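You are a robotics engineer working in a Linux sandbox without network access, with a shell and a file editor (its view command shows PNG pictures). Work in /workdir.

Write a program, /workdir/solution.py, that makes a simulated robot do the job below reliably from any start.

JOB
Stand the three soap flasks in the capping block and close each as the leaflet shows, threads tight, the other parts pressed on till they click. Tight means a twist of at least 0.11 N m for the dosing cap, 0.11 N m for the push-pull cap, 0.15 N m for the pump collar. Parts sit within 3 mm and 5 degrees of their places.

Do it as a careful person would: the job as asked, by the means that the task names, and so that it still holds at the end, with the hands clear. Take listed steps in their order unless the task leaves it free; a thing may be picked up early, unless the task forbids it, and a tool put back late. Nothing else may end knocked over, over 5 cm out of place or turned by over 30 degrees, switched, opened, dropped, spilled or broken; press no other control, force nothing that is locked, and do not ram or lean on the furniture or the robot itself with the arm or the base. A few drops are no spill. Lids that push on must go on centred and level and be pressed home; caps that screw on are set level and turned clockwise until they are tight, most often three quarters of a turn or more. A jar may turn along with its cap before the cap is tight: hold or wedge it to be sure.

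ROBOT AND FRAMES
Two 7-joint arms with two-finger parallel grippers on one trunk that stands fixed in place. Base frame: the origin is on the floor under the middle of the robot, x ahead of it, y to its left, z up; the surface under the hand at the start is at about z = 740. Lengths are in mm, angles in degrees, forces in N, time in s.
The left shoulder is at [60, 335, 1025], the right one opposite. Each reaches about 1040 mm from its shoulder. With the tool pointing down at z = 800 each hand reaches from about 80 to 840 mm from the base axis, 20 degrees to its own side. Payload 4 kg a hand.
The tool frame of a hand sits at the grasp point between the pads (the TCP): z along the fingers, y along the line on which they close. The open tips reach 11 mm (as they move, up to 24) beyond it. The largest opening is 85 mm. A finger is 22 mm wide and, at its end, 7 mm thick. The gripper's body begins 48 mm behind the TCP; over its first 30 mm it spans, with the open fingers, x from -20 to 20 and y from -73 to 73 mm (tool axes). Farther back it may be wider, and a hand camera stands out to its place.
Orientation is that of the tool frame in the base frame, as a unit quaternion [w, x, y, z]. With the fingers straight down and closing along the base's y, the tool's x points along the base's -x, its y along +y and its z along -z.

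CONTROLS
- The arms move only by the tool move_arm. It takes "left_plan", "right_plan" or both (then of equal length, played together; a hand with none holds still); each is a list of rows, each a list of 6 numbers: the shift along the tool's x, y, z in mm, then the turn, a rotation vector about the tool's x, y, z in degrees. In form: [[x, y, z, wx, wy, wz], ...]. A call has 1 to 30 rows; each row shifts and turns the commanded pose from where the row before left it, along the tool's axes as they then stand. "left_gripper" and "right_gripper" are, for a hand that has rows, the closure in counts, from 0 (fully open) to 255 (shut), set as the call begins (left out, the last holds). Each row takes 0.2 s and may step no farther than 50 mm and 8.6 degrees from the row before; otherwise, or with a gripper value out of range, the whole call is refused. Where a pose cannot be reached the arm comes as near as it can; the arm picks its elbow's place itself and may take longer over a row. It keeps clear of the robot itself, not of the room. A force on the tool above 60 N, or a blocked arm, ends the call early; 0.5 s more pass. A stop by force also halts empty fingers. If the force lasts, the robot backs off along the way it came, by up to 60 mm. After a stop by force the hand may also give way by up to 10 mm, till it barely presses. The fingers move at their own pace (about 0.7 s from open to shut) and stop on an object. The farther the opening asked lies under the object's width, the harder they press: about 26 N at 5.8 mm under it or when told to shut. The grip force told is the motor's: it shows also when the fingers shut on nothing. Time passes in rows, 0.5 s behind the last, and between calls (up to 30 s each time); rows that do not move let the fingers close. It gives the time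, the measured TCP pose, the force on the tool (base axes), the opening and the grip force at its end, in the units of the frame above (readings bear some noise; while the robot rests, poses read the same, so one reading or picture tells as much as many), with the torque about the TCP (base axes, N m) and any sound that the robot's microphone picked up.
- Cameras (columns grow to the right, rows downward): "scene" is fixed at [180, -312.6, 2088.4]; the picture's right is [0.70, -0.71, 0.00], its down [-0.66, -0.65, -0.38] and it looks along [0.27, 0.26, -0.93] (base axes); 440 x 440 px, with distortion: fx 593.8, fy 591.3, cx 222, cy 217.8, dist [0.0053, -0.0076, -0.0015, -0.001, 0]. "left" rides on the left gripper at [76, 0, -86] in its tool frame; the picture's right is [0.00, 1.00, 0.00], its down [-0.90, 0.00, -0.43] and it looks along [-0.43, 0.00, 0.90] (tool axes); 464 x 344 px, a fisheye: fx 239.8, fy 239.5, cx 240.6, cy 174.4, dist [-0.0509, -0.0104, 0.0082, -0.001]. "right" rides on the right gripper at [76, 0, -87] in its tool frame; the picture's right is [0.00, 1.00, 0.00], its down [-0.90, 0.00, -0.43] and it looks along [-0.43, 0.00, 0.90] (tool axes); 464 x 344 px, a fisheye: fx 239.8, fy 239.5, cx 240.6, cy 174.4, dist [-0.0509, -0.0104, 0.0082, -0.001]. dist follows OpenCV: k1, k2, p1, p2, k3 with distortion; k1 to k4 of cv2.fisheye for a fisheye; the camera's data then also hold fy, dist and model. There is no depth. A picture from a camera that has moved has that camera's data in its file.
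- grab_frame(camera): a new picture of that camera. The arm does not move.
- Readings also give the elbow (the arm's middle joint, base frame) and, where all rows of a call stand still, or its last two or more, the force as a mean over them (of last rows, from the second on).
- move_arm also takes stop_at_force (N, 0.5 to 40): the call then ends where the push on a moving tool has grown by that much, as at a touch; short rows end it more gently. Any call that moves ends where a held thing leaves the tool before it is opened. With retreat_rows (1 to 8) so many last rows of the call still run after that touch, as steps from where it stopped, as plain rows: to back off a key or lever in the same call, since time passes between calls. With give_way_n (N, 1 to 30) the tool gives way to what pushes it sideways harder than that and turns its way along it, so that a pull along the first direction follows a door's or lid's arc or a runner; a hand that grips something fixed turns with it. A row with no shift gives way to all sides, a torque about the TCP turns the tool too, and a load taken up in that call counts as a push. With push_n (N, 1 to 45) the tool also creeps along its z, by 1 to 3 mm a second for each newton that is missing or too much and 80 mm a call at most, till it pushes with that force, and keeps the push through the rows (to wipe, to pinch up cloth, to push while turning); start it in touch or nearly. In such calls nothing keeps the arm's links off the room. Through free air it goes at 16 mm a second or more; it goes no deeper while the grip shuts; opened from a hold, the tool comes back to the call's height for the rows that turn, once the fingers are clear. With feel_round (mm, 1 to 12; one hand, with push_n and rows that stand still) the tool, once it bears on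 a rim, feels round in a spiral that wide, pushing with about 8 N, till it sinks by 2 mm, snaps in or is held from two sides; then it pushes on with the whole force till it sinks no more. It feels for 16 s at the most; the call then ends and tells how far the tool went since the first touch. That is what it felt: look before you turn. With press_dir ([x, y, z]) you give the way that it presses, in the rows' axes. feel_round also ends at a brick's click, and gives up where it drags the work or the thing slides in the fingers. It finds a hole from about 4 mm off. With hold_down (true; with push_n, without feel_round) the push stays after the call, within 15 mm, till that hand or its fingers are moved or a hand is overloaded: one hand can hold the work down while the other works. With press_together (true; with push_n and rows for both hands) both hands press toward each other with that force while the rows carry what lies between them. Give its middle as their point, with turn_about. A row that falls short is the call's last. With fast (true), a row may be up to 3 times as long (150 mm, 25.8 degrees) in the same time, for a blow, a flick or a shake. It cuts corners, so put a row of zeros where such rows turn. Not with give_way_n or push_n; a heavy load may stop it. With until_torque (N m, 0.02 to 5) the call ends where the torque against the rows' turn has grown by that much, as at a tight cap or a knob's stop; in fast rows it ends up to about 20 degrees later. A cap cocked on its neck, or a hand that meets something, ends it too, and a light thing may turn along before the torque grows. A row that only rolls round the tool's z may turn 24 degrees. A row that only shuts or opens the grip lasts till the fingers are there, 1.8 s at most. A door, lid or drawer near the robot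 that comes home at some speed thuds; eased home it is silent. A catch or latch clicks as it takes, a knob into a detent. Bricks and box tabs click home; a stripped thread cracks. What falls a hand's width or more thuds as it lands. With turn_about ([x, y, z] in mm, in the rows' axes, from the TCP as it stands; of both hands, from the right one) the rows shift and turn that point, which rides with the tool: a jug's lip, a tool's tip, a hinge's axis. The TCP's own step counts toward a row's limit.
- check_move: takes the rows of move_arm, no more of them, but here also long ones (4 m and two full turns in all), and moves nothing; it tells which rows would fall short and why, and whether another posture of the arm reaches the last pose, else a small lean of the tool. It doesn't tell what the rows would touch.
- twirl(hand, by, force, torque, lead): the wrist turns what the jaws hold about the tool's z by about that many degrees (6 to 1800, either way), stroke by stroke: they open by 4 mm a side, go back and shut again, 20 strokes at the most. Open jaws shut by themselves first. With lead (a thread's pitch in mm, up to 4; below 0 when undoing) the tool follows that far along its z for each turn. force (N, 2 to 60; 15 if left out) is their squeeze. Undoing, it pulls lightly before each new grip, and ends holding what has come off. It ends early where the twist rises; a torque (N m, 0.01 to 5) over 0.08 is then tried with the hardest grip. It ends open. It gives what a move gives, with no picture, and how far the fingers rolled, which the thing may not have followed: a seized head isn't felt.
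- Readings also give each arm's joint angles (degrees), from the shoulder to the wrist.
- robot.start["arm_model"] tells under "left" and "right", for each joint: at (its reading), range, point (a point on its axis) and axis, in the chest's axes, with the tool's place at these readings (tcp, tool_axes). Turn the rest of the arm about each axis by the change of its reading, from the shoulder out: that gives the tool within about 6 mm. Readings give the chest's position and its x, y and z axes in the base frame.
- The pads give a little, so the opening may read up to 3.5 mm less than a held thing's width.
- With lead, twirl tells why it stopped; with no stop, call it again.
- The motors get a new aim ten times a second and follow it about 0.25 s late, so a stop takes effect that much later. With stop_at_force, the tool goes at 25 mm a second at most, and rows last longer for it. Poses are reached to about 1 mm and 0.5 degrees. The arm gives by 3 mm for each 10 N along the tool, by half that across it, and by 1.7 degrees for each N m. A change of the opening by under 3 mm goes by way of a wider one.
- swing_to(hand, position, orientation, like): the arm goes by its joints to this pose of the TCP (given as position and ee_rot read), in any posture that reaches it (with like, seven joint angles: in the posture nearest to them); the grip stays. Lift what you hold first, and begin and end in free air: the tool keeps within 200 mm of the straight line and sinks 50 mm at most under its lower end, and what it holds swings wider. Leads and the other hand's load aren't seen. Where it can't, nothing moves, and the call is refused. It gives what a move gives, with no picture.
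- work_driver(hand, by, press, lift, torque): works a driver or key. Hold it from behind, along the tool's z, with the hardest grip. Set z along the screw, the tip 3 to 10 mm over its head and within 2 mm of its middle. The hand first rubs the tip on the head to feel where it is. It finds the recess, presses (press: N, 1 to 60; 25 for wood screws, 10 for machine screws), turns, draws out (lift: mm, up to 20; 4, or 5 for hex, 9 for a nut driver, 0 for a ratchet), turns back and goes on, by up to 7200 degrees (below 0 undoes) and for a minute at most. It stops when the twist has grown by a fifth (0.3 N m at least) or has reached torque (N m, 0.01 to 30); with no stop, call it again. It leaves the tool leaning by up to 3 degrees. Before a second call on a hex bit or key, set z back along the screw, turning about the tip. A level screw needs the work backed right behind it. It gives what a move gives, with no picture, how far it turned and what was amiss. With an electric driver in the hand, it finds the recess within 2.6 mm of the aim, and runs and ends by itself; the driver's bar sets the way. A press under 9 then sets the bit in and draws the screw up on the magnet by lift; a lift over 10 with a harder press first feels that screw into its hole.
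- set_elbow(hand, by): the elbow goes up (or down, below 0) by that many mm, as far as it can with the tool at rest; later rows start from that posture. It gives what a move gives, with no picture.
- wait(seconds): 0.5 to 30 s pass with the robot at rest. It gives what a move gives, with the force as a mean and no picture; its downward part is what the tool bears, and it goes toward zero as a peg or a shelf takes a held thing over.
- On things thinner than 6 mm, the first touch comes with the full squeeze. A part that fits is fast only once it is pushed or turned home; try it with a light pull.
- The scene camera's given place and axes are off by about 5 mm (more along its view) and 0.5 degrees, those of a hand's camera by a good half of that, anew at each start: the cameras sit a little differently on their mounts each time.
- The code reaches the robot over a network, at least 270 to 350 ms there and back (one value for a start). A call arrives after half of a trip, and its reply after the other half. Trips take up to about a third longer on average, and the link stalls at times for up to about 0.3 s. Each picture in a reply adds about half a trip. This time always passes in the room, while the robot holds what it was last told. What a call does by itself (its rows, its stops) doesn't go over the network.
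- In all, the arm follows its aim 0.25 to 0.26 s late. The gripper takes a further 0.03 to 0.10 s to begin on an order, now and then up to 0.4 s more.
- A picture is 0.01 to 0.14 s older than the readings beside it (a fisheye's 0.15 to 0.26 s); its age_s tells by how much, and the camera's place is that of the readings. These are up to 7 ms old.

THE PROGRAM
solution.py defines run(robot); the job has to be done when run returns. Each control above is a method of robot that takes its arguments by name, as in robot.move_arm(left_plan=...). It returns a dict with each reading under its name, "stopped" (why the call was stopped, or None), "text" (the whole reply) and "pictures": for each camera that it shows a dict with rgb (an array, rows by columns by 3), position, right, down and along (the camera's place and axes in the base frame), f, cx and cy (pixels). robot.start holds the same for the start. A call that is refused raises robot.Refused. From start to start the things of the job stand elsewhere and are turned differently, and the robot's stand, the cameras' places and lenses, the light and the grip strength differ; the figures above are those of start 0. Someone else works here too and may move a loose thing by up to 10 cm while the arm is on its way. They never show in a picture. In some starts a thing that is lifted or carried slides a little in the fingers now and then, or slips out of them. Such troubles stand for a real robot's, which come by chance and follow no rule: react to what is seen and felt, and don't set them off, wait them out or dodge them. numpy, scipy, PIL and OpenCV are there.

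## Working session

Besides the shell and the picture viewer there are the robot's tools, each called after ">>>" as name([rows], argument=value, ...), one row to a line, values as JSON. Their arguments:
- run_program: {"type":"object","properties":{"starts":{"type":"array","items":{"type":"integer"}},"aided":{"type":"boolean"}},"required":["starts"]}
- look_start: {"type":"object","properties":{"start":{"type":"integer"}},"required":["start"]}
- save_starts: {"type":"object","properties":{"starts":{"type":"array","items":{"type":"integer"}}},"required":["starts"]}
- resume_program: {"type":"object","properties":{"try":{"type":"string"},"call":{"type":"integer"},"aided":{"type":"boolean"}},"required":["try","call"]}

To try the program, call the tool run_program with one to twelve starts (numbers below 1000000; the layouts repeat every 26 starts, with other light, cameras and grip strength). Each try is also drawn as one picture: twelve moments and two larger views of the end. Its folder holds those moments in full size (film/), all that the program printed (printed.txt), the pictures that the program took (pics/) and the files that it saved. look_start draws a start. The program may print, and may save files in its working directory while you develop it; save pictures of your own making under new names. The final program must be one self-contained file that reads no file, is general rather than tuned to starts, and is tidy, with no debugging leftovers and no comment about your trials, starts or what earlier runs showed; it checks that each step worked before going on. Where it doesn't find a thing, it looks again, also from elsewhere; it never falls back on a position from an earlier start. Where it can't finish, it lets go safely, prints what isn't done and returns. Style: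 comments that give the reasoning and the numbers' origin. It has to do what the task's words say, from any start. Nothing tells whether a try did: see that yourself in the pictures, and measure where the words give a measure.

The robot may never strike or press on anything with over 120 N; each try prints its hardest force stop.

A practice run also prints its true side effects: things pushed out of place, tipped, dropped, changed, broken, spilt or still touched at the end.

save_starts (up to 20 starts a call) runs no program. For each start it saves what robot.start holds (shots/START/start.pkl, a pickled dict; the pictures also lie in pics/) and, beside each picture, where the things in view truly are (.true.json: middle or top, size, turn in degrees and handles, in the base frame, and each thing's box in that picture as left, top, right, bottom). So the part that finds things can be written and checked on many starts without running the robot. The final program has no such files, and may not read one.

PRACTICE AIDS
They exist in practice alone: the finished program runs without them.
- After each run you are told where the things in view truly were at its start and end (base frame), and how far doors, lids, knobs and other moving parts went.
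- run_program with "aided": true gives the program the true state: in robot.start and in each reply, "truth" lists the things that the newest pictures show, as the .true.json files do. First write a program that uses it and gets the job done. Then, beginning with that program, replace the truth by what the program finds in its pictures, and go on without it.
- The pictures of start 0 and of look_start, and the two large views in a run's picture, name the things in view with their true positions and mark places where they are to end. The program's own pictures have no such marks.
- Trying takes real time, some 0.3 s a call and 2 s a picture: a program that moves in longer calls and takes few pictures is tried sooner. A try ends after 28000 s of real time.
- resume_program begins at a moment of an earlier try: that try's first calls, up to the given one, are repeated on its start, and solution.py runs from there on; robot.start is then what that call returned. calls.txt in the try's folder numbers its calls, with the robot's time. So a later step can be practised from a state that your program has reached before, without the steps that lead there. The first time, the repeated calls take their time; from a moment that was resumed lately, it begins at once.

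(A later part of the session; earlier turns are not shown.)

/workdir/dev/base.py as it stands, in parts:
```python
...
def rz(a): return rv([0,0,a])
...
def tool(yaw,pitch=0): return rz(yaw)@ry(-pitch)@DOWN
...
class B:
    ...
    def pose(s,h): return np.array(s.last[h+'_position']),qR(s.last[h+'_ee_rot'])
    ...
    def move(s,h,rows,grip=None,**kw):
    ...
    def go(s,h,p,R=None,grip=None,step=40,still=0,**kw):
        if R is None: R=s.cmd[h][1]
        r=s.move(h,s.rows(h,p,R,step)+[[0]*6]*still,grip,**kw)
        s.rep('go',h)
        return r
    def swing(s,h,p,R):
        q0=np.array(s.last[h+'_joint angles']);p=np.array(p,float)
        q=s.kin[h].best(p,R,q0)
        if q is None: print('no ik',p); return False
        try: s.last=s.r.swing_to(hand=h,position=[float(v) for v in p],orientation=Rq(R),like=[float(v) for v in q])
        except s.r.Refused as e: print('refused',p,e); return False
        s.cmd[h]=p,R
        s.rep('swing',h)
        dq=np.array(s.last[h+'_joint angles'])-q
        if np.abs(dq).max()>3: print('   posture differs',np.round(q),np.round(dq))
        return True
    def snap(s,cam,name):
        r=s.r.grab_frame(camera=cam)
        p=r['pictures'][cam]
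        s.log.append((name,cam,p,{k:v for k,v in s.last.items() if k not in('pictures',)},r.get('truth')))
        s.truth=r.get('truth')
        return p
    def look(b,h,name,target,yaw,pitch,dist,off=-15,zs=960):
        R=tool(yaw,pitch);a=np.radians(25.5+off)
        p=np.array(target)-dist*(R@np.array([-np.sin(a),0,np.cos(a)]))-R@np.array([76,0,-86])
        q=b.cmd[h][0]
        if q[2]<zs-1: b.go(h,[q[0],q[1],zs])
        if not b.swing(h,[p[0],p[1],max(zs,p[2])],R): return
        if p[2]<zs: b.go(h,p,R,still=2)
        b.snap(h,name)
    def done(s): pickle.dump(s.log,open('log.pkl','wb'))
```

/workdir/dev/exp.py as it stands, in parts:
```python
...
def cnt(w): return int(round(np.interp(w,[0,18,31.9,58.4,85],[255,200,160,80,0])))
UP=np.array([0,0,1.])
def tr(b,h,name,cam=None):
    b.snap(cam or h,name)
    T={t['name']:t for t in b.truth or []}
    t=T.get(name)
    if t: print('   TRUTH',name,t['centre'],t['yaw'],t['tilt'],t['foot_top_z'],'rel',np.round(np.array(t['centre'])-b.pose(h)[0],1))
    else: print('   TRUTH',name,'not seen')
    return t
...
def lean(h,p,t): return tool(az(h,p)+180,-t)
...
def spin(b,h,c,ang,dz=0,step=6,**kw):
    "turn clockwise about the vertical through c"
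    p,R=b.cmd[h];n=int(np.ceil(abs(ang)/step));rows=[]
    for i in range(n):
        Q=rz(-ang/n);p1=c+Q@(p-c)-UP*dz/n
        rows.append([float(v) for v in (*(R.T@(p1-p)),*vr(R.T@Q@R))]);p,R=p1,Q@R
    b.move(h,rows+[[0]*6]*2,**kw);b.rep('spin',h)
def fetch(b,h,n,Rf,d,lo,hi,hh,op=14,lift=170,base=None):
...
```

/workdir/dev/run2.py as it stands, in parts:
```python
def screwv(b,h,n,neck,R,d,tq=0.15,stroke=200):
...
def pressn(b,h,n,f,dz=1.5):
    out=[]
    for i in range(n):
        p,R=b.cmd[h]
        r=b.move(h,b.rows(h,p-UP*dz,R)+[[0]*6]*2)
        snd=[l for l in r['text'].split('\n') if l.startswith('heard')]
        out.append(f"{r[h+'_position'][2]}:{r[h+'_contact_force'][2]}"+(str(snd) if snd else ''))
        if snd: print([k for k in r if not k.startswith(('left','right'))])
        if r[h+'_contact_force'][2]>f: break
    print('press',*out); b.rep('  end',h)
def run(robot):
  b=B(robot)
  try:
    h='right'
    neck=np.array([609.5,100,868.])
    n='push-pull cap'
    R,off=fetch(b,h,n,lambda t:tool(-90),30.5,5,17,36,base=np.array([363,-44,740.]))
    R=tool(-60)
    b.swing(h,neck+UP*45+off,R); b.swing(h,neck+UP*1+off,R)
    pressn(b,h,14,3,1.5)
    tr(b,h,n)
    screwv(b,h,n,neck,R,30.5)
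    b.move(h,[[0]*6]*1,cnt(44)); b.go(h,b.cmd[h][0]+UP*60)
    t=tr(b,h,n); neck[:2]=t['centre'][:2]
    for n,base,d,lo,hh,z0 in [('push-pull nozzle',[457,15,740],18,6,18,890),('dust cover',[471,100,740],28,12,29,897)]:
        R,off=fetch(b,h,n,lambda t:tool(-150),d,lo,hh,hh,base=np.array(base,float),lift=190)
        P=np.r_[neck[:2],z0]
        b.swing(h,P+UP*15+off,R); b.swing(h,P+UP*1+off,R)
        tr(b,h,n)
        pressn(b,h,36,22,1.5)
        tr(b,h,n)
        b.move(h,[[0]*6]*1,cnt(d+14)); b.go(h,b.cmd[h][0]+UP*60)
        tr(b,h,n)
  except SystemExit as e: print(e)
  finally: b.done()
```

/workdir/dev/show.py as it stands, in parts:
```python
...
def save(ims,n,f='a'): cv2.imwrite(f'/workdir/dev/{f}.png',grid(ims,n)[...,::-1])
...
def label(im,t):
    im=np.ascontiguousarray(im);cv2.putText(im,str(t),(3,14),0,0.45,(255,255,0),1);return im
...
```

>>> resume_program(try="014_start0", call=195, aided=true)

```text
start 0: the program ran to its end; ended at 557 s after 123 calls; force stops 0; side effects: none; picture: runs/015_start0/film.png
truly, at the start (base frame, mm): laundry soap flask middle [619.0, 311.0, 800.0], turned -8.0 degrees; dish soap flask middle [510.0, 414.0, 800.0], turned -93.0 degrees; hand soap flask middle [706.0, 233.0, 800.0], turned -177.0 degrees; pump body middle [701.0, -259.0, 811.0], turned -90.0 degrees; pouring insert middle [708.0, 84.0, 753.0], turned -89.0 degrees; dosing cap middle [800.0, -216.0, 760.0], turned 60.0 degrees; push-pull cap middle [363.0, -44.0, 758.0], turned -80.0 degrees; push-pull nozzle middle [457.0, 15.0, 749.0], turned -148.0 degrees; dust cover middle [471.0, 100.0, 754.0], turned -159.0 degrees; pump collar middle [591.0, -338.0, 749.0], turned 144.0 degrees; pump head middle [559.0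, -267.0, 762.0], turned -105.0 degrees; closure board middle [633.0, -197.0, 789.0], turned -90.0 degrees
truly, at the end (base frame, mm): laundry soap flask middle [610.0, 185.0, 808.0], turned -94.0 degrees; dish soap flask middle [610.0, 101.0, 808.0], turned -95.0 degrees; hand soap flask middle [611.0, 16.0, 808.0], turned 90.0 degrees; pump body middle [701.0, -259.0, 811.0], turned -90.0 degrees; pouring insert middle [610.0, 185.0, 873.0], turned -94.0 degrees; dosing cap middle [610.0, 185.0, 874.0], turned -49.0 degrees; push-pull cap middle [610.0, 101.0, 871.0], turned 125.0 degrees; push-pull nozzle middle [610.0, 101.0, 885.0], turned -147.0 degrees; dust cover middle [470.0, 100.0, 754.0], turned -152.0 degrees; pump collar middle [591.0, -338.0, 749.0], turned 144.0 degrees; pump head middle [559.0, -267.0, 762.0], turned -105.0 degrees; closure board middle [633.0, -197.0, 789.0], turned -90.0 degrees; closure leaflet middle [870.0, 46.0, 873.0], turned -92.0 degrees
-1.5  0.1] [-0.1 -0.   0.6] F [0.1, -0.3, -0.5] T [0.02, 0.0, 0.21] w 30.4 26.0 t 427.4
spin r [610.1  99.1 879.6] e [ 0.7 -1.4  0.1] [-0.2  0.   0.7] F [0.2, 1.7, -0.7] T [0.0, -0.02, 0.18] w 30.4 25.4 t 429.2
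spin r [609.9  99.5 879.7] e [ 0.5 -1.   0.2] [-0.3 -0.2  0.4] F [1.4, -1.1, 0.8] T [-0.06, -0.02, 0.16] w 30.4 25.6 t 431.0
   TRUTH push-pull cap [610.0, 100.0, 871.0] 124.0 0 [853.0, 889.0] rel [ 0.1  0.5 -8.7]
   TRUTH push-pull cap [610.0, 100.0, 871.0] 124.0 0 [853.0, 889.0] rel [ -0.2   3.7 -68.1]
   posture differs [ 50.  33.  16.  77. -10.  71.  -3.] [-2. -0. -3. -0.  2. -0. -2.]
shut r [457.2  15.3 770.2] e [0.2 0.3 0.2] [0.1 0.1 0. ] F [-0.4, -0.2, 0.7] T [0.02, 0.03, 0.0] w 16.8 26.3 t 443.7
no ik [610. 100. 935.]
   TRUTH push-pull nozzle [610.0, 100.0, 900.0] -148.0 0 [891.0, 909.0] rel [ -0.4   0.2 -21.2]
['stopped', 'text', 't', 'chest position', 'chest axes', 'heard', 'truth', 'pictures']
press 918.8:0.6 916.9:-0.9 916.3:0.7 915.4:0.6 914.4:3.2 914.1:2.6 912.0:3.0 911.6:4.2 911.2:6.7 910.8:6.6 910.1:8.4 907.4:5.5['heard: snap'] 906.2:7.0 906.2:8.7 906.1:9.4 906.1:12.0 905.9:13.9 905.7:14.9 903.5:14.9 902.6:14.0 901.1:15.2 900.1:14.4 899.9:17.1 899.9:17.6 899.8:19.4 899.8:21.3 899.8:23.2
  end r [611.3 101.2 899.8] e [ 1.3  1.2 19.3] [ 0.7 -0.8  0.1] F [-1.9, -2.3, 23.2] T [-0.07, 0.06, 0.04] w 16.8 26.1 t 488.2
   TRUTH push-pull nozzle [610.0, 101.0, 885.0] -147.0 0 [876.0, 894.0] rel [ -1.3  -0.2 -14.8]
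   TRUTH push-pull nozzle [610.0, 101.0, 885.0] -147.0 0 [876.0, 894.0] rel [ -1.3   0.8 -55.1]
shut r [471.5 100.2 775.6] e [0.5 0.2 0.1] [ 0.1 -0.2  0.1] F [0.0, 0.0, -1.9] T [0.02, 0.0, -0.03] w 27.6 26.0 t 500.4
no ik [610.  100.  947.5]
no ik [610.  100.  933.5]
   TRUTH dust cover [472.0, 98.0, 946.0] -159.0 0 [931.0, 960.0] rel [ -0.3  -0.1 -20.6]
press 965.6:0.3 963.2:-0.3 962.1:-0.1 960.3:-1.1 958.4:0.8 957.6:-0.4 956.4:0.8 954.3:0.0 953.2:-0.3 951.2:0.4 948.6:0.4 947.8:0.1 945.9:-0.1 944.7:-0.5 943.2:0.0 941.5:0.5 939.5:0.0 938.6:1.0 937.6:-0.1 936.0:0.7 935.1:0.0 933.8:0.1 932.0:0.3 930.2:-0.1 927.8:-0.7 926.9:-0.8 924.9:0.0 924.0:-0.4 923.1:0.2 920.7:-0.1 920.0:0.4 918.2:0.7 916.1:0.0 915.2:0.4 914.2:-0.4 913.2:-0.5
  end r [470.6  99.8 913.2] e [-0.4 -0.2  1.7] [ 0.1 -0.2  0.1] F [0.5, -0.7, -0.5] T [-0.02, 0.01, 0.03] w 27.6 25.8 t 553.6
   TRUTH dust cover [470.0, 100.0, 892.0] -158.0 0 [878.0, 907.0] rel [ -0.6   0.2 -21.2]
   TRUTH dust cover [470.0, 100.0, 754.0] -152.0 0 [740.0, 769.0] rel [   1.3   -1.1 -219.6]
```

```bash
cd /workdir; head -14 $(ls -d runs/*|tail -1)/printed.txt | cut -c1-300
```

```text
shut r [362.9 -43.9 768.4] e [-0.1  0.1  0. ] [ 0.   0.  -0.2] F [0.0, -0.2, 0.1] T [0.02, 0.0, -0.03] w 30.4 25.7 t 352.7
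no ik [609.5   100.    941.375]
press 895.3:0.8 893.9:-1.3 892.7:-0.2 890.8:-0.5 888.1:-1.6 887.9:-1.7 887.6:2.0 887.5:3.2
  end r [609.3  99.6 887.5] e [-0.2 -0.4  2.1] [-0.1 -0.1 -0.3] F [-0.4, 0.1, 3.2] T [0.01, 0.05, 0.02] w 30.4 25.7 t 370.8
   TRUTH push-pull cap [609.0, 100.0, 877.0] -50.0 0 [859.0, 895.0] rel [ -0.3   0.4 -10.5]
spin r [609.9 100.6 885.2] e [0.4 0.6 2. ] [ 0.1 -0.1 -0. ] F [0.1, 1.7, 3.7] T [0.03, -0.04, 0.0] w 30.4 25.8 t 377.4
   TRUTH push-pull cap [610.0, 100.0, 875.0] 110.0 0 [857.0, 893.0] rel [  0.1  -0.6 -10.2]
spin r [609.9  99.5 881.5] e [ 0.4 -0.5  0.6] [ 0.2 -0.3  0.2] F [0.4, 0.3, -0.2] T [0.07, -0.05, 0.04] w 30.4 26.0 t 398.0
   TRUTH push-pull cap [610.0, 100.0, 873.0] -90.0 0 [855.0, 891.0] rel [ 0.1  0.5 -8.5]
spin r [609.2 100.4 879.5] e [0. 0. 0.] [0. 0. 0.] F [0.0, 0.5, 1.3] T [0.01, 0.04, 0.0] w 30.0 25.9 t 416.2 stopped in row 19 (right hand): the torque grew by the amount asked; the commanded pose is
   TRUTH push-pull cap [609.0, 100.0, 871.0] 133.0 0 [853.0, 889.0] rel [-0.2 -0.4 -8.5]
spin r [610.5  99.1 879.7] e [ 1.3 -1.3  0.2] [0.  0.  0.4] F [0.3, 0.1, 2.1] T [0.0, 0.04, 0.01] w 30.0 25.8 t 418.4
spin r [609.9  99.5 879.6] e [ 0.7 -0.9  0.1] [-0.1 -0.1  0.4] F [2.0, -0.7, -0.7] T [-0.11, -0.06, 0.2] w 30.0 25.9 t 420.2
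spin r [609.4  99.3 879.6] e [ 0.1 -1.1  0.1] [ 0.  -0.3  0.9] F [2.0, 0.0, 1.4] T [0.02, -0.08, 0.21] w 30.0 25.2 t 422.0
```

```bash
cd /workdir && tail -1 runs/015_start0/calls.txt && grep -h -o "w [0-9.]* [12][0-9.]* t" runs/00[5678]*/printed.txt | sort | uniq -c | sort -rn | head -5; python - <<'EOF'
s=open('dev/run2.py').read()
s=s[:s.index('def run(')]
s=s.replace("        if snd: print([k for k in r if not k.startswith(('left','right'))])\n","        if snd: print(repr(r['heard']))\n")
s+='''def run(robot):
  b=B(robot)
  try:
    h='right'
    neck=np.array([610,100.5,868.])
    for n,base,d,lo,hh,z0 in [('dust cover',[470,100,740],28,12,29,897)]:
        R,off=fetch(b,h,n,lambda t:lean(h,neck,15),d,lo,hh,hh,base=np.array(base,float),lift=190)
        P=np.r_[neck[:2],z0]
        assert b.swing(h,P+UP*15+off,R); b.swing(h,P-UP*12+off,R)
        tr(b,h,n)
        pressn(b,h,30,18,1.5)
        tr(b,h,n)
        b.move(h,[[0]*6]*1,cnt(d+14)); b.go(h,b.cmd[h][0]+UP*60)
        tr(b,h,n)
    neck=np.array([610.7,16,868.])
    n='pump body'
    R,off=fetch(b,h,n,lambda t:lean(h,neck,25),14,90,102,116,base=np.array([701,-259,753.]),lift=135)
    tr(b,h,n)
    for j in range(1): b.look('left',f'pump{j}',b.cmd[h][0]-UP*50,90,35,330,zs=1000) 
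    b.swing('left',[420,400,1050],tool(150))
    assert b.swing(h,neck+UP*15+off,R); b.swing(h,neck+UP*2+off,R)
    tr(b,h,n)
    b.go(h,neck-UP*95+off,step=5,stop_at_force=4)
    tr(b,h,n)
    pressn(b,h,8,6,1.5)
    b.move(h,[[0]*6]*1,cnt(28)); b.go(h,b.cmd[h][0]+UP*60)
    t=tr(b,h,n)
    if t['centre'][2]>870: return
    n='pump collar'
    R,off=fetch(b,h,n,lambda t:tool(-100),32.5,4,18,18,base=np.array([591,-338,740.]),lift=190)
    R=tool(-60)
    assert b.swing(h,neck+UP*45+off,R); b.swing(h,neck+UP*1+off,R)
    pressn(b,h,14,3,1.5)
    tr(b,h,n)
    screwv(b,h,n,neck,R,32.5)
    b.move(h,[[0]*6]*1,cnt(44)); b.go(h,b.cmd[h][0]+UP*60)
    tr(b,h,n);tr(b,h,'pump body')
  except SystemExit as e: print(e)
  finally: b.done()
'''
open('dev/run2.py','w').write(s)
EOF
cat dev/model.py dev/base.py dev/exp.py dev/run2.py > solution.py
```

```text
318 556.7 s grab_frame
      1 w 0.1 18.0 t
      1 w 0.1 17.7 t
      1 w 0.1 17.5 t
```

```bash
cd /workdir && grep -o "w [0-9.]* [12][0-9.]* t" runs/0*/printed.txt | awk '{print $1,$2,$3}' | awk '$2<1' | head
```

```text
runs/008_start7/printed.txt:w 0.1 18.0
runs/008_start7/printed.txt:w 0.1 17.5
runs/008_start7/printed.txt:w 0.1 17.7
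runs/009_start0/printed.txt:w 0.0 20.9
runs/009_start0/printed.txt:w 0.0 21.1
runs/009_start0/printed.txt:w 0.0 20.7
runs/009_start0/printed.txt:w 0.0 20.6
runs/009_start0/printed.txt:w 0.0 20.4
runs/011_start0/printed.txt:w 0.0 21.3
runs/011_start0/printed.txt:w 0.0 20.6
```

>>> resume_program(try="015_start0", call=318, aided=true)

```text
start 0: the program ran to its end; ended at 712 s after 88 calls; force stops 0; side effects: none; picture: runs/016_start0/film.png
truly, at the start (base frame, mm): laundry soap flask middle [619.0, 311.0, 800.0], turned -8.0 degrees; dish soap flask middle [510.0, 414.0, 800.0], turned -93.0 degrees; hand soap flask middle [706.0, 233.0, 800.0], turned -177.0 degrees; pump body middle [701.0, -259.0, 811.0], turned -90.0 degrees; pouring insert middle [708.0, 84.0, 753.0], turned -89.0 degrees; dosing cap middle [800.0, -216.0, 760.0], turned 60.0 degrees; push-pull cap middle [363.0, -44.0, 758.0], turned -80.0 degrees; push-pull nozzle middle [457.0, 15.0, 749.0], turned -148.0 degrees; dust cover middle [471.0, 100.0, 754.0], turned -159.0 degrees; pump collar middle [591.0, -338.0, 749.0], turned 144.0 degrees; pump head middle [559.0, -267.0, 762.0], turned -105.0 degrees; closure board middle [633.0, -197.0, 789.0], turned -90.0 degrees
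truly, at the end (base frame, mm): laundry soap flask middle [610.0, 185.0, 808.0], turned -94.0 degrees; dish soap flask middle [610.0, 100.0, 808.0], turned -93.0 degrees; hand soap flask middle [610.0, 15.0, 808.0], turned 85.0 degrees; pump body middle [610.0, 15.0, 841.0], turned -96.0 degrees; dosing cap middle [610.0, 185.0, 874.0], turned -49.0 degrees; push-pull cap middle [610.0, 100.0, 871.0], turned 127.0 degrees; push-pull nozzle middle [610.0, 100.0, 885.0], turned -145.0 degrees; dust cover middle [610.0, 100.0, 886.0], turned -145.0 degrees; pump collar middle [610.0, 15.0, 864.0], turned -13.0 degrees; pump head middle [559.0, -267.0, 762.0], turned -105.0 degrees; closure leaflet middle [870.0, 46.0, 873.0], turned -92.0 degrees; closure board middle [633.0, -197.0, 789.0], turned -90.0 degrees
834]
   TRUTH pump body [611.0, 16.0, 923.0] -91.0 0 [865.0, 981.0] rel [  8.    4.5 -63.3]
go r [604.7  11.9 904.7] e [0. 0. 0.] [0. 0. 0.] F [0.7, -0.5, 0.7] T [0.01, -0.01, -0.03] w 14.1 26.3 t 621.8 stopped in row 19 (right hand): the force on the tool changed by as much as was asked; the
   TRUTH pump body [612.0, 16.0, 841.0] -91.0 1 [783.0, 900.0] rel [  7.3   4.1 -63.7]
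press 904.7:1.7 904.6:2.9 904.6:7.1
  end r [605.2  11.9 904.6] e [0.5 0.  4.4] [ 0.2 -0.3  0. ] F [-0.4, 0.1, 7.1] T [0.06, -0.05, 0.0] w 14.1 25.6 t 626.4
   TRUTH pump body [612.0, 16.0, 841.0] -90.0 0 [783.0, 899.0] rel [   7.6    5.6 -117.6]
   posture differs [  8.  34.  16.  76. -10.  71.  88.] [-2. -0. -3. -0.  2. -0. -1.]
shut r [ 591.3 -338.5  767.3] e [ 0.3 -0.5  0. ] [-0.1  0.1  0. ] F [-0.2, 0.3, -0.4] T [0.01, 0.03, -0.01] w 32.1 25.7 t 639.1
press 895.1:0.3 894.0:0.1 892.2:0.4 891.0:0.2 888.5:-1.9 888.4:1.5 888.4:2.7 888.4:5.1
  end r [610.8  15.8 888.4] e [ 0.1 -0.2  4.1] [-0.2 -0.1 -0.2] F [-0.7, -2.1, 5.1] T [-0.08, 0.08, -0.02] w 32.1 25.7 t 656.6
   TRUTH pump collar [611.0, 16.0, 870.0] -175.0 0 [861.0, 879.0] rel [  0.2   0.2 -18.4]
spin r [611.1  15.9 885.5] e [ 0.4 -0.1  3.5] [-0.3 -0.  -0.2] F [-2.3, -2.8, 6.7] T [-0.08, 0.12, 0.02] w 31.6 25.7 t 663.2
   TRUTH pump collar [611.0, 16.0, 868.0] -9.0 0 [859.0, 877.0] rel [ -0.1   0.1 -17.5]
spin r [610.9  16.  880.5] e [0.2 0.  0.7] [-0.4  0.3 -0.1] F [-1.9, -0.6, 1.6] T [-0.16, 0.22, 0.02] w 33.4 25.1 t 684.0
   TRUTH pump collar [611.0, 16.0, 866.0] 151.0 0 [857.0, 875.0] rel [  0.1   0.  -14.5]
spin r [611.1  16.4 878.2] e [0. 0. 0.] [0. 0. 0.] F [-1.0, -0.2, -0.3] T [0.06, -0.02, -0.01] w 31.7 26.0 t 702.5 stopped in row 22 (right hand): the torque grew by the amount asked; the commanded pose is
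   TRUTH pump collar [611.0, 17.0, 864.0] -5.0 1 [855.0, 873.0] rel [ -0.1   0.6 -14.2]
spin r [610.9  15.8 878.3] e [-0.2 -0.6  0.1] [ 0.3  0.1 -0.3] F [-1.0, -0.9, -0.1] T [0.04, 0.02, 0.03] w 31.7 25.6 t 704.7
spin r [611.3  15.3 878.3] e [ 0.2 -1.1  0.1] [0.3 0.1 0.1] F [-0.1, 0.3, -1.0] T [0.01, 0.03, 0.02] w 31.7 25.9 t 706.5
spin r [610.9  16.  878.4] e [-0.3 -0.3  0.2] [-0.3 -0.   0.9] F [0.0, 0.2, 1.2] T [0.0, -0.02, 0.49] w 31.4 25.7 t 708.3
   TRUTH pump collar [610.0, 16.0, 864.0] -13.0 1 [855.0, 873.0] rel [ -0.9   0.  -14.4]
   TRUTH pump collar [610.0, 15.0, 864.0] -13.0 0 [855.0, 873.0] rel [ -0.3   0.2 -77.6]
   TRUTH pump body [610.0, 15.0, 841.0] -96.0 0 [783.0, 899.0] rel [  -0.3    0.2 -100.6]
```

```bash
cd /workdir; head -17 $(ls -d runs/*|tail -1)/printed.txt | cut -c1-500
```

```text
shut r [466.7  97.1 778. ] e [ 0.2 -0.2  0.5] [ 0.2 -0.   0.1] F [-0.3, -1.0, 0.3] T [-0.01, -0.01, 0.01] w 27.7 25.7 t 560.7
   TRUTH dust cover [611.0, 101.0, 900.0] -148.0 0 [885.0, 915.0] rel [  4.5   3.5 -22.8]
'snap'
press 920.6:-0.1 919.2:-0.4 917.8:-0.5 916.7:0.5 915.9:-0.2 913.3:0.1 912.5:-0.8 912.1:1.8 908.9:-1.7['heard: snap'] 908.8:1.3 908.8:2.6 908.7:5.8 909.0:8.3 908.9:8.4 908.9:9.1 908.7:11.4 908.8:12.7 908.7:15.4 908.4:16.3 908.2:16.4 907.5:17.8 907.0:18.4
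  end r [608.6  99.1 907. ] e [ 2.1  1.3 17.5] [ 0.8 -1.1  0. ] F [-2.5, -2.8, 18.4] T [0.06, 0.0, -0.04] w 27.7 25.5 t 597.8
   TRUTH dust cover [613.0, 103.0, 886.0] -145.0 2 [871.0, 901.0] rel [  4.4   3.9 -21. ]
   TRUTH dust cover [610.0, 100.0, 886.0] -145.0 0 [871.0, 900.0] rel [  3.3   3.9 -64.9]
   posture differs [  9.  35.  16.  81. -32.  48.  53.] [-2. -0. -3. -0.  3. -1. -2.]
shut r [ 693.2 -263.5  869.5] e [-0.2  0.3  0.1] [ 0.   0.1 -0.2] F [0.5, 0.9, 0.3] T [-0.01, -0.04, -0.02] w 14.1 25.8 t 609.0
   TRUTH pump body [701.0, -259.0, 945.0] -91.0 0 [887.0, 1003.0] rel [  7.5   4.9 -61.3]
no ik [ 693.36229949 -387.58821985 1158.84497834]
   TRUTH pump body [611.0, 16.0, 923.0] -91.0 0 [865.0, 981.0] rel [  8.    4.5 -63.3]
go r [604.7  11.9 904.7] e [0. 0. 0.] [0. 0. 0.] F [0.7, -0.5, 0.7] T [0.01, -0.01, -0.03] w 14.1 26.3 t 621.8 stopped in row 19 (right hand): the force on the tool changed by as much as was asked; the
   TRUTH pump body [612.0, 16.0, 841.0] -91.0 1 [783.0, 900.0] rel [  7.3   4.1 -63.7]
press 904.7:1.7 904.6:2.9 904.6:7.1
  end r [605.2  11.9 904.6] e [0.5 0.  4.4] [ 0.2 -0.3  0. ] F [-0.4, 0.1, 7.1] T [0.06, -0.05, 0.0] w 14.1 25.6 t 626.4
   TRUTH pump body [612.0, 16.0, 841.0] -90.0 0 [783.0, 899.0] rel [   7.6    5.6 -117.6]
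```

```bash
cd /workdir && tail -1 runs/016_start0/calls.txt; python - <<'EOF'
s=open('dev/run2.py').read()
s=s[:s.index('def run(')]
s+='''def run(robot):
  b=B(robot)
  try:
    h='right'
    neck=np.array([610,15.3,868.])
    b.look(h,'asm0',[610,60,880],-180,-30,200)
    b.look(h,'asm1',[610,60,880],0,35,200)
    b.look(h,'leaf0',[870,-50,840],-10,50,190,zs=990)
    b.swing(h,[560,-260,1000],tool(-195))
    n='pump head'
    R,off=fetch(b,h,n,lambda t:tool(-195),26,14,24,24,base=np.array([559,-267,750.])-rz(-105)@np.array([0,-9.5,0]),lift=190)
    b.snap(h,'headheld')
    R=tool(-180)
    P=np.r_[neck[:2],900]
    assert b.swing(h,P+UP*15+off,R); b.swing(h,P+UP*1+off,R)
    tr(b,h,n)
    pressn(b,h,30,14,1.5)
    tr(b,h,n)
    b.go(h,b.pose(h)[0])
    for i in range(4):
        spin(b,h,neck,-4,step=2)
        tr(b,h,n)
    tr(b,h,'hand soap flask');tr(b,h,'pump body')
    b.move(h,[[0]*6]*1,cnt(40)); b.go(h,b.cmd[h][0]+UP*60)
    tr(b,h,n)
    b.look(h,'asm2',[610,60,880],0,35,200)
  except SystemExit as e: print(e)
  finally: b.done()
'''
open('dev/run2.py','w').write(s)
EOF
cat dev/model.py dev/base.py dev/exp.py dev/run2.py > solution.py
```

```text
406 711.9 s grab_frame
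```

>>> resume_program(try="016_start0", call=406, aided=true)

```text
start 0: the program ran to its end; ended at 801 s after 55 calls; force stops 0; side effects: none; picture: runs/017_start0/film.png
truly, at the start (base frame, mm): laundry soap flask middle [619.0, 311.0, 800.0], turned -8.0 degrees; dish soap flask middle [510.0, 414.0, 800.0], turned -93.0 degrees; hand soap flask middle [706.0, 233.0, 800.0], turned -177.0 degrees; pump body middle [701.0, -259.0, 811.0], turned -90.0 degrees; pouring insert middle [708.0, 84.0, 753.0], turned -89.0 degrees; dosing cap middle [800.0, -216.0, 760.0], turned 60.0 degrees; push-pull cap middle [363.0, -44.0, 758.0], turned -80.0 degrees; push-pull nozzle middle [457.0, 15.0, 749.0], turned -148.0 degrees; dust cover middle [471.0, 100.0, 754.0], turned -159.0 degrees; pump collar middle [591.0, -338.0, 749.0], turned 144.0 degrees; pump head middle [559.0, -267.0, 762.0], turned -105.0 degrees; closure board middle [633.0, -197.0, 789.0], turned -90.0 degrees
truly, at the end (base frame, mm): laundry soap flask middle [610.0, 185.0, 808.0], turned -94.0 degrees; dish soap flask middle [610.0, 100.0, 808.0], turned -93.0 degrees; hand soap flask middle [610.0, 15.0, 808.0], turned 95.0 degrees; pump body middle [611.0, 14.0, 841.0], turned -86.0 degrees; dosing cap middle [610.0, 185.0, 874.0], turned -49.0 degrees; push-pull cap middle [610.0, 100.0, 871.0], turned 127.0 degrees; dust cover middle [610.0, 100.0, 886.0], turned -150.0 degrees; pump collar middle [610.0, 15.0, 864.0], turned 7.0 degrees; pump head middle [601.0, 12.0, 899.0], turned -74.0 degrees; closure leaflet middle [870.0, 46.0, 873.0], turned -92.0 degrees; closure board middle [633.0, -197.0, 789.0], turned -90.0 degrees
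   posture differs [ 59.  34.  17.  81.  23.  43. 120.] [-2. -0. -4. -0.  3.  1. -2.]
shut r [ 568.2 -269.5  788. ] e [ 0.  -0.   0.4] [ 0.   0.  -0.2] F [-0.9, -0.4, -1.4] T [-0.01, 0.01, 0.02] w 26.2 25.8 t 747.0
   TRUTH pump head [600.0, 15.0, 913.0] -90.0 0 [901.0, 925.0] rel [ -9.5   0.2 -25.6]
'snap'
press 937.7:-0.5 936.3:0.3 934.6:0.8 933.8:2.4 931.4:2.2 931.0:3.5 930.5:4.4 930.1:5.3 929.6:6.5 929.5:7.4 928.7:8.8 925.2:7.5['heard: snap'] 924.8:6.6 924.7:9.3 924.7:11.0 924.7:11.7 924.7:12.7 924.7:16.0
  end r [610.9  15.1 924.7] e [ 0.9 -0.2 13.1] [ 0.2 -0.3 -0. ] F [-1.9, -1.2, 16.0] T [-0.04, 0.1, 0.0] w 26.2 25.5 t 779.3
   TRUTH pump head [601.0, 15.0, 899.0] -90.0 0 [887.0, 911.0] rel [ -9.9  -0.1 -25.7]
spin r [610.4  15.4 925.2] e [-0.5  0.2  0.5] [-0.2  0.2 -0.1] F [0.2, -0.8, -1.7] T [0.0, -0.01, -0.02] w 26.2 25.8 t 782.4
   TRUTH pump head [600.0, 15.0, 899.0] -86.0 0 [887.0, 912.0] rel [-10.4  -0.4 -26.2]
spin r [611.1  14.8 925.1] e [ 0.2 -0.4  0.4] [-0.2  0.2 -0.2] F [0.2, -0.2, -2.2] T [-0.01, 0.01, -0.01] w 26.2 26.0 t 784.5
   TRUTH pump head [601.0, 13.0, 899.0] -82.0 0 [887.0, 911.0] rel [-10.1  -1.8 -26.1]
spin r [611.7  14.5 925.6] e [ 0.8 -0.8  0.9] [0.  0.  0.2] F [0.8, 0.0, -1.4] T [0.0, 0.03, -0.03] w 26.2 26.0 t 786.5
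   TRUTH pump head [602.0, 12.0, 899.0] -78.0 0 [887.0, 912.0] rel [ -9.7  -2.5 -26.6]
spin r [611.5  14.8 925.2] e [ 0.6 -0.6  0.5] [ 0.   0.  -0.1] F [-0.6, 0.2, -0.8] T [0.03, 0.03, -0.01] w 26.2 25.9 t 788.6
   TRUTH pump head [602.0, 12.0, 899.0] -74.0 0 [887.0, 911.0] rel [ -9.5  -2.8 -26.2]
   TRUTH hand soap flask [610.0, 15.0, 808.0] 95.0 0 [748.0, 868.0] rel [  -1.5    0.2 -117.2]
   TRUTH pump body [611.0, 15.0, 841.0] -86.0 0 [783.0, 900.0] rel [ -0.5   0.2 -84.2]
   TRUTH pump head [601.0, 12.0, 899.0] -74.0 0 [887.0, 911.0] rel [ -9.2  -1.8 -84.8]
   posture differs [ 59.  34.  17.  81.  23.  43. 120.] [-2. -0. -3. -0.  2.  1. -2.]
```

```bash
cd /workdir; head -12 $(ls -d runs/*|tail -1)/printed.txt | cut -c1-500
```

```text
   posture differs [ 59.  34.  17.  81.  23.  43. 120.] [-2. -0. -4. -0.  3.  1. -2.]
shut r [ 568.2 -269.5  788. ] e [ 0.  -0.   0.4] [ 0.   0.  -0.2] F [-0.9, -0.4, -1.4] T [-0.01, 0.01, 0.02] w 26.2 25.8 t 747.0
   TRUTH pump head [600.0, 15.0, 913.0] -90.0 0 [901.0, 925.0] rel [ -9.5   0.2 -25.6]
'snap'
press 937.7:-0.5 936.3:0.3 934.6:0.8 933.8:2.4 931.4:2.2 931.0:3.5 930.5:4.4 930.1:5.3 929.6:6.5 929.5:7.4 928.7:8.8 925.2:7.5['heard: snap'] 924.8:6.6 924.7:9.3 924.7:11.0 924.7:11.7 924.7:12.7 924.7:16.0
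  end r [610.9  15.1 924.7] e [ 0.9 -0.2 13.1] [ 0.2 -0.3 -0. ] F [-1.9, -1.2, 16.0] T [-0.04, 0.1, 0.0] w 26.2 25.5 t 779.3
   TRUTH pump head [601.0, 15.0, 899.0] -90.0 0 [887.0, 911.0] rel [ -9.9  -0.1 -25.7]
spin r [610.4  15.4 925.2] e [-0.5  0.2  0.5] [-0.2  0.2 -0.1] F [0.2, -0.8, -1.7] T [0.0, -0.01, -0.02] w 26.2 25.8 t 782.4
   TRUTH pump head [600.0, 15.0, 899.0] -86.0 0 [887.0, 912.0] rel [-10.4  -0.4 -26.2]
spin r [611.1  14.8 925.1] e [ 0.2 -0.4  0.4] [-0.2  0.2 -0.2] F [0.2, -0.2, -2.2] T [-0.01, 0.01, -0.01] w 26.2 26.0 t 784.5
   TRUTH pump head [601.0, 13.0, 899.0] -82.0 0 [887.0, 911.0] rel [-10.1  -1.8 -26.1]
spin r [611.7  14.5 925.6] e [ 0.8 -0.8  0.9] [0.  0.  0.2] F [0.8, 0.0, -1.4] T [0.0, 0.03, -0.03] w 26.2 26.0 t 786.5
```

```bash
cd /workdir && python - <<'EOF'
import sys;sys.path.insert(0,'dev')
from show import *
L=pickle.load(open('runs/017_start0/log.pkl','rb'))
for n,c,p,r,T in L:
    T={t['name']:t for t in T or []}
    print(n,[(k[:9],T[k]['yaw']) for k in('hand soap flask','pump body','pump collar','pump head') if k in T])
D={l[0]:l[2] for l in L}
ims=[cv2.resize(D[k]['rgb'],None,fx=1.3,fy=1.3,interpolation=cv2.INTER_CUBIC) for k in('asm1','leaf0','headheld','asm2') if k in D]
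save(ims,2)
EOF
```

```text
start [('hand soap', 85.0), ('pump body', -96.0), ('pump coll', -3.0), ('pump head', -105.0)]
asm0 [('hand soap', 85.0), ('pump body', -96.0), ('pump coll', -3.0), ('pump head', -105.0)]
asm1 [('hand soap', 85.0), ('pump body', -96.0), ('pump coll', -3.0), ('pump head', -105.0)]
leaf0 [('hand soap', 85.0), ('pump body', -96.0), ('pump coll', -3.0), ('pump head', -105.0)]
headheld [('hand soap', 85.0), ('pump body', -96.0), ('pump coll', -3.0), ('pump head', -105.0)]
pump head [('hand soap', 85.0), ('pump body', -96.0), ('pump coll', -3.0), ('pump head', -90.0)]
pump head [('hand soap', 86.0), ('pump body', -95.0), ('pump coll', -2.0), ('pump head', -90.0)]
pump head [('hand soap', 89.0), ('pump body', -91.0), ('pump coll', 2.0), ('pump head', -86.0)]
pump head [('hand soap', 93.0), ('pump body', -88.0), ('pump coll', 6.0), ('pump head', -82.0)]
pump head [('hand soap', 95.0), ('pump body', -86.0), ('pump coll', 7.0), ('pump head', -78.0)]
pump head [('hand soap', 95.0), ('pump body', -86.0), ('pump coll', 7.0), ('pump head', -74.0)]
hand soap flask [('hand soap', 95.0), ('pump body', -86.0), ('pump coll', 7.0), ('pump head', -74.0)]
pump body [('hand soap', 95.0), ('pump body', -86.0), ('pump coll', 7.0), ('pump head', -74.0)]
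pump head [('hand soap', 95.0), ('pump body', -86.0), ('pump coll', 7.0), ('pump head', -74.0)]
asm2 [('hand soap', 95.0), ('pump body', -86.0), ('pump coll', 7.0), ('pump head', -74.0)]
```

View /workdir/dev/a.png

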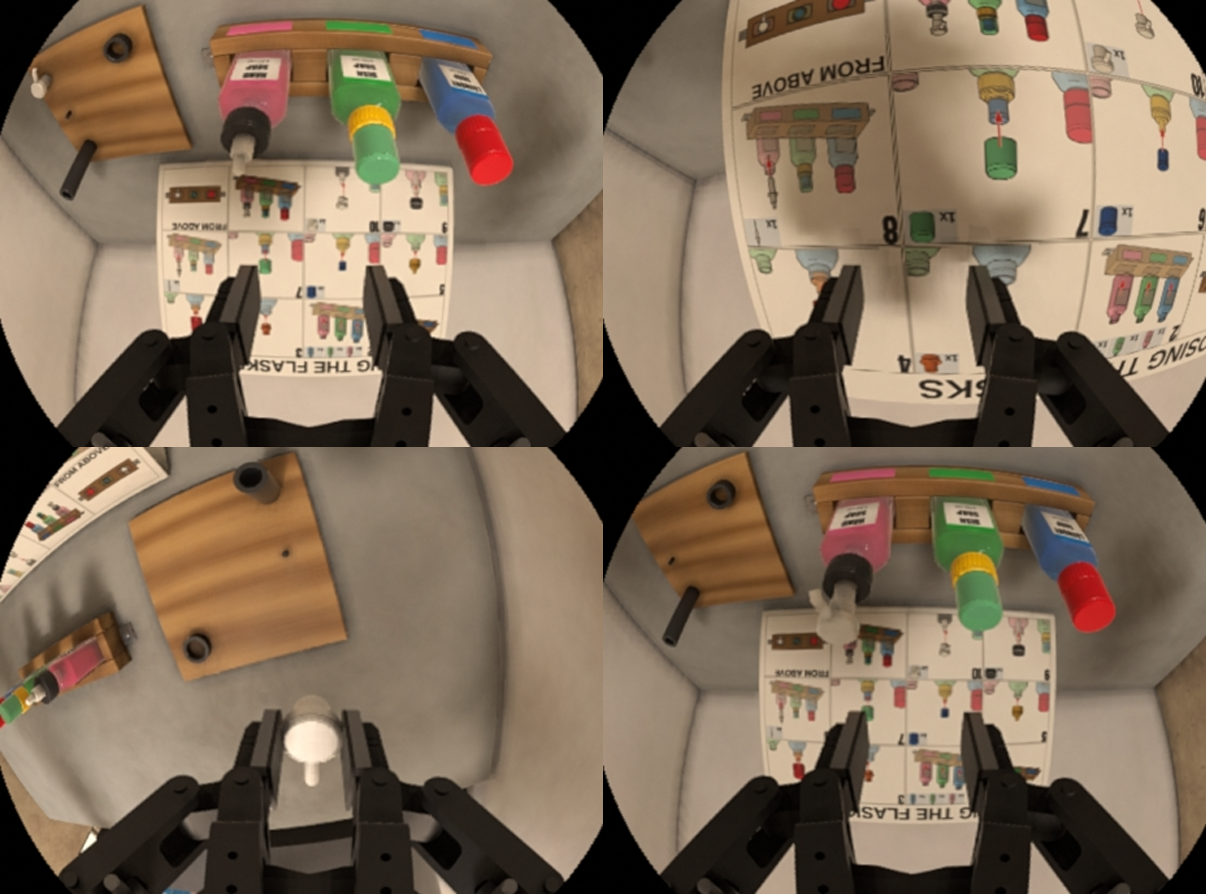

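```bash
cd /workdir && cat > dev/run3.py <<'EOF'
SV={'right':[((570,-290,1050),0,12),((660,-230,1060),-90,0),((620,-130,1070),-180,0),((630,-130,1060),-270,0)],
    'left':[((560,250,1050),0,15),((640,330,1060),90,0),((620,270,1070),180,0),((630,230,1060),270,0)]}
def run(robot):
  b=B(robot)
  try:
    for h in('left','right'):
        for j,(p,y,t) in enumerate(SV[h]):
            if b.swing(h,p,tool(y,t)): b.snap(h,f'{h}{j}')
        b.swing(h,[330,420 if h=='left' else -330,1080],tool(180))
    b.snap('scene','scene')
  finally: b.done()
EOF
cat dev/model.py dev/base.py dev/exp.py dev/run3.py > solution.py; sed -i 's/if np.abs(dq).max()>3:/if np.abs(dq).max()>8:/' solution.py dev/base.py
```

```text
(no output)
```

>>> run_program(starts=[0,1,2,3], aided=true)

```text
start 0: the program ran to its end; ended at 54 s after 19 calls; force stops 0; side effects: none; picture: runs/018_start0/film.png
truly, at the start (base frame, mm): laundry soap flask middle [619.0, 311.0, 800.0], turned -8.0 degrees; dish soap flask middle [510.0, 414.0, 800.0], turned -93.0 degrees; hand soap flask middle [706.0, 233.0, 800.0], turned -177.0 degrees; pump body middle [701.0, -259.0, 811.0], turned -90.0 degrees; pouring insert middle [708.0, 84.0, 753.0], turned -89.0 degrees; dosing cap middle [800.0, -216.0, 760.0], turned 60.0 degrees; push-pull cap middle [363.0, -44.0, 758.0], turned -80.0 degrees; push-pull nozzle middle [457.0, 15.0, 749.0], turned -148.0 degrees; dust cover middle [471.0, 100.0, 754.0], turned -159.0 degrees; pump collar middle [591.0, -338.0, 749.0], turned 144.0 degrees; pump head middle [559.0, -267.0, 762.0], turned -105.0 degrees; closure board middle [633.0, -197.0, 789.0], turned -90.0 degrees
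truly, at the end (base frame, mm): laundry soap flask middle [619.0, 311.0, 800.0], turned -8.0 degrees; dish soap flask middle [510.0, 414.0, 800.0], turned -93.0 degrees; hand soap flask middle [706.0, 233.0, 800.0], turned -177.0 degrees; pump body middle [701.0, -259.0, 811.0], turned -90.0 degrees; pouring insert middle [708.0, 84.0, 753.0], turned -89.0 degrees; dosing cap middle [800.0, -216.0, 760.0], turned 60.0 degrees; push-pull cap middle [363.0, -44.0, 758.0], turned -80.0 degrees; push-pull nozzle middle [457.0, 15.0, 749.0], turned -148.0 degrees; dust cover middle [471.0, 100.0, 754.0], turned -159.0 degrees; pump collar middle [591.0, -338.0, 749.0], turned 144.0 degrees; pump head middle [559.0, -267.0, 762.0], turned -105.0 degrees

start 1: the program ran to its end; ended at 55 s after 19 calls; force stops 0; side effects: none; picture: runs/018_start1/film.png
truly, at the start (base frame, mm): laundry soap flask middle [536.0, 127.0, 800.0], turned -78.0 degrees; dish soap flask middle [575.0, 355.0, 800.0], turned 50.0 degrees; hand soap flask middle [666.0, 433.0, 800.0], turned -94.0 degrees; pump body middle [751.0, -259.0, 811.0], turned -90.0 degrees; pouring insert middle [826.0, -198.0, 753.0], turned 120.0 degrees; dosing cap middle [533.0, -300.0, 760.0], turned -23.0 degrees; push-pull cap middle [683.0, -111.0, 768.0], turned -151.0 degrees; push-pull nozzle middle [720.0, -40.0, 749.0], turned -130.0 degrees; dust cover middle [780.0, -329.0, 754.0], turned 174.0 degrees; pump collar middle [537.0, 7.0, 749.0], turned -115.0 degrees; pump head middle [462.0, 62.0, 752.0], turned -125.0 degrees; closure board middle [683.0, -197.0, 789.0], turned -90.0 degrees
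truly, at the end (base frame, mm): laundry soap flask middle [536.0, 127.0, 800.0], turned -78.0 degrees; dish soap flask middle [575.0, 355.0, 800.0], turned 50.0 degrees; hand soap flask middle [666.0, 433.0, 800.0], turned -94.0 degrees; pump body middle [751.0, -259.0, 811.0], turned -90.0 degrees; pouring insert middle [826.0, -198.0, 753.0], turned 120.0 degrees; dosing cap middle [533.0, -300.0, 760.0], turned -23.0 degrees; push-pull cap middle [683.0, -111.0, 768.0], turned -151.0 degrees; push-pull nozzle middle [720.0, -40.0, 749.0], turned -130.0 degrees; dust cover middle [780.0, -329.0, 754.0], turned 174.0 degrees; pump collar middle [537.0, 7.0, 749.0], turned -115.0 degrees; pump head middle [462.0, 62.0, 752.0], turned -125.0 degrees

start 2: the program ran to its end; ended at 58 s after 19 calls; force stops 0; side effects: none; picture: runs/018_start2/film.png
truly, at the start (base frame, mm): laundry soap flask middle [758.0, 361.0, 800.0], turned -147.0 degrees; dish soap flask middle [698.0, 189.0, 800.0], turned 116.0 degrees; hand soap flask middle [621.0, 321.0, 800.0], turned -78.0 degrees; pump body middle [701.0, -359.0, 811.0], turned -90.0 degrees; pouring insert middle [491.0, -368.0, 753.0], turned -46.0 degrees; dosing cap middle [699.0, -121.0, 760.0], turned 37.0 degrees; push-pull cap middle [653.0, -484.0, 758.0], turned 162.0 degrees; push-pull nozzle middle [486.0, -297.0, 749.0], turned 99.0 degrees; dust cover middle [466.0, -60.0, 754.0], turned -56.0 degrees; pump collar middle [856.0, -193.0, 749.0], turned 6.0 degrees; pump head middle [606.0, -351.0, 762.0], turned 104.0 degrees; closure board middle [633.0, -297.0, 789.0], turned -90.0 degrees
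truly, at the end (base frame, mm): laundry soap flask middle [758.0, 361.0, 800.0], turned -147.0 degrees; dish soap flask middle [698.0, 189.0, 800.0], turned 116.0 degrees; hand soap flask middle [621.0, 321.0, 800.0], turned -78.0 degrees; pump body middle [701.0, -359.0, 811.0], turned -90.0 degrees; pouring insert middle [491.0, -368.0, 753.0], turned -46.0 degrees; dosing cap middle [699.0, -121.0, 760.0], turned 37.0 degrees; push-pull cap middle [653.0, -484.0, 758.0], turned 162.0 degrees; push-pull nozzle middle [486.0, -297.0, 749.0], turned 99.0 degrees; dust cover middle [466.0, -60.0, 754.0], turned -56.0 degrees; pump collar middle [856.0, -193.0, 749.0], turned 6.0 degrees; pump head middle [606.0, -351.0, 762.0], turned 104.0 degrees

start 3: the program ran to its end; ended at 56 s after 19 calls; force stops 0; side effects: none; picture: runs/018_start3/film.png
truly, at the start (base frame, mm): laundry soap flask middle [598.0, 317.0, 800.0], turned 62.0 degrees; dish soap flask middle [606.0, 217.0, 800.0], turned -32.0 degrees; hand soap flask middle [550.0, -37.0, 800.0], turned -91.0 degrees; pump body middle [751.0, -359.0, 811.0], turned -90.0 degrees; pouring insert middle [545.0, -354.0, 753.0], turned -146.0 degrees; dosing cap middle [836.0, -314.0, 757.0], turned 83.0 degrees; push-pull cap middle [649.0, -293.0, 768.0], turned -105.0 degrees; push-pull nozzle middle [601.0, -79.0, 749.0], turned -126.0 degrees; dust cover middle [502.0, -177.0, 754.0], turned 75.0 degrees; pump collar middle [593.0, -475.0, 749.0], turned -101.0 degrees; pump head middle [445.0, -90.0, 752.0], turned 110.0 degrees; closure board middle [683.0, -297.0, 789.0], turned -90.0 degrees; closure leaflet middle [816.0, 69.0, 873.0], turned -88.0 degrees
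truly, at the end (base frame, mm): laundry soap flask middle [598.0, 317.0, 800.0], turned 62.0 degrees; dish soap flask middle [606.0, 217.0, 800.0], turned -32.0 degrees; hand soap flask middle [550.0, -37.0, 800.0], turned -91.0 degrees; pump body middle [751.0, -359.0, 811.0], turned -90.0 degrees; pouring insert middle [545.0, -354.0, 753.0], turned -146.0 degrees; dosing cap middle [836.0, -314.0, 757.0], turned 83.0 degrees; push-pull cap middle [649.0, -293.0, 768.0], turned -105.0 degrees; push-pull nozzle middle [601.0, -79.0, 749.0], turned -126.0 degrees; dust cover middle [502.0, -177.0, 754.0], turned 75.0 degrees; pump collar middle [593.0, -475.0, 749.0], turned -101.0 degrees; pump head middle [445.0, -90.0, 752.0], turned 110.0 degrees
```

```bash
cd /workdir; ls -la --time-style=full-iso runs/*/log.pkl | tail -4
```

```text
-rw-r--r-- 1 agent agent  6010170 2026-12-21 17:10:16.203212485 +0000 runs/018_start0/log.pkl
-rw-r--r-- 1 agent agent  6009273 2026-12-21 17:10:14.707212433 +0000 runs/018_start1/log.pkl
-rw-r--r-- 1 agent agent  6010175 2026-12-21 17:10:18.979212581 +0000 runs/018_start2/log.pkl
-rw-r--r-- 1 agent agent  6010287 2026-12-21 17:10:14.231212417 +0000 runs/018_start3/log.pkl
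```

```bash
cd /workdir && cat runs/018_start*/printed.txt | head; python - <<'EOF'
import sys;sys.path.insert(0,'dev')
from show import *
L=pickle.load(open('runs/018_start2/log.pkl','rb'))
ims=[label(l[2]['rgb'][:344].copy(),l[0]+l[1]) for l in L]
save(ims,3)
EOF
```

```text
(no output)
```

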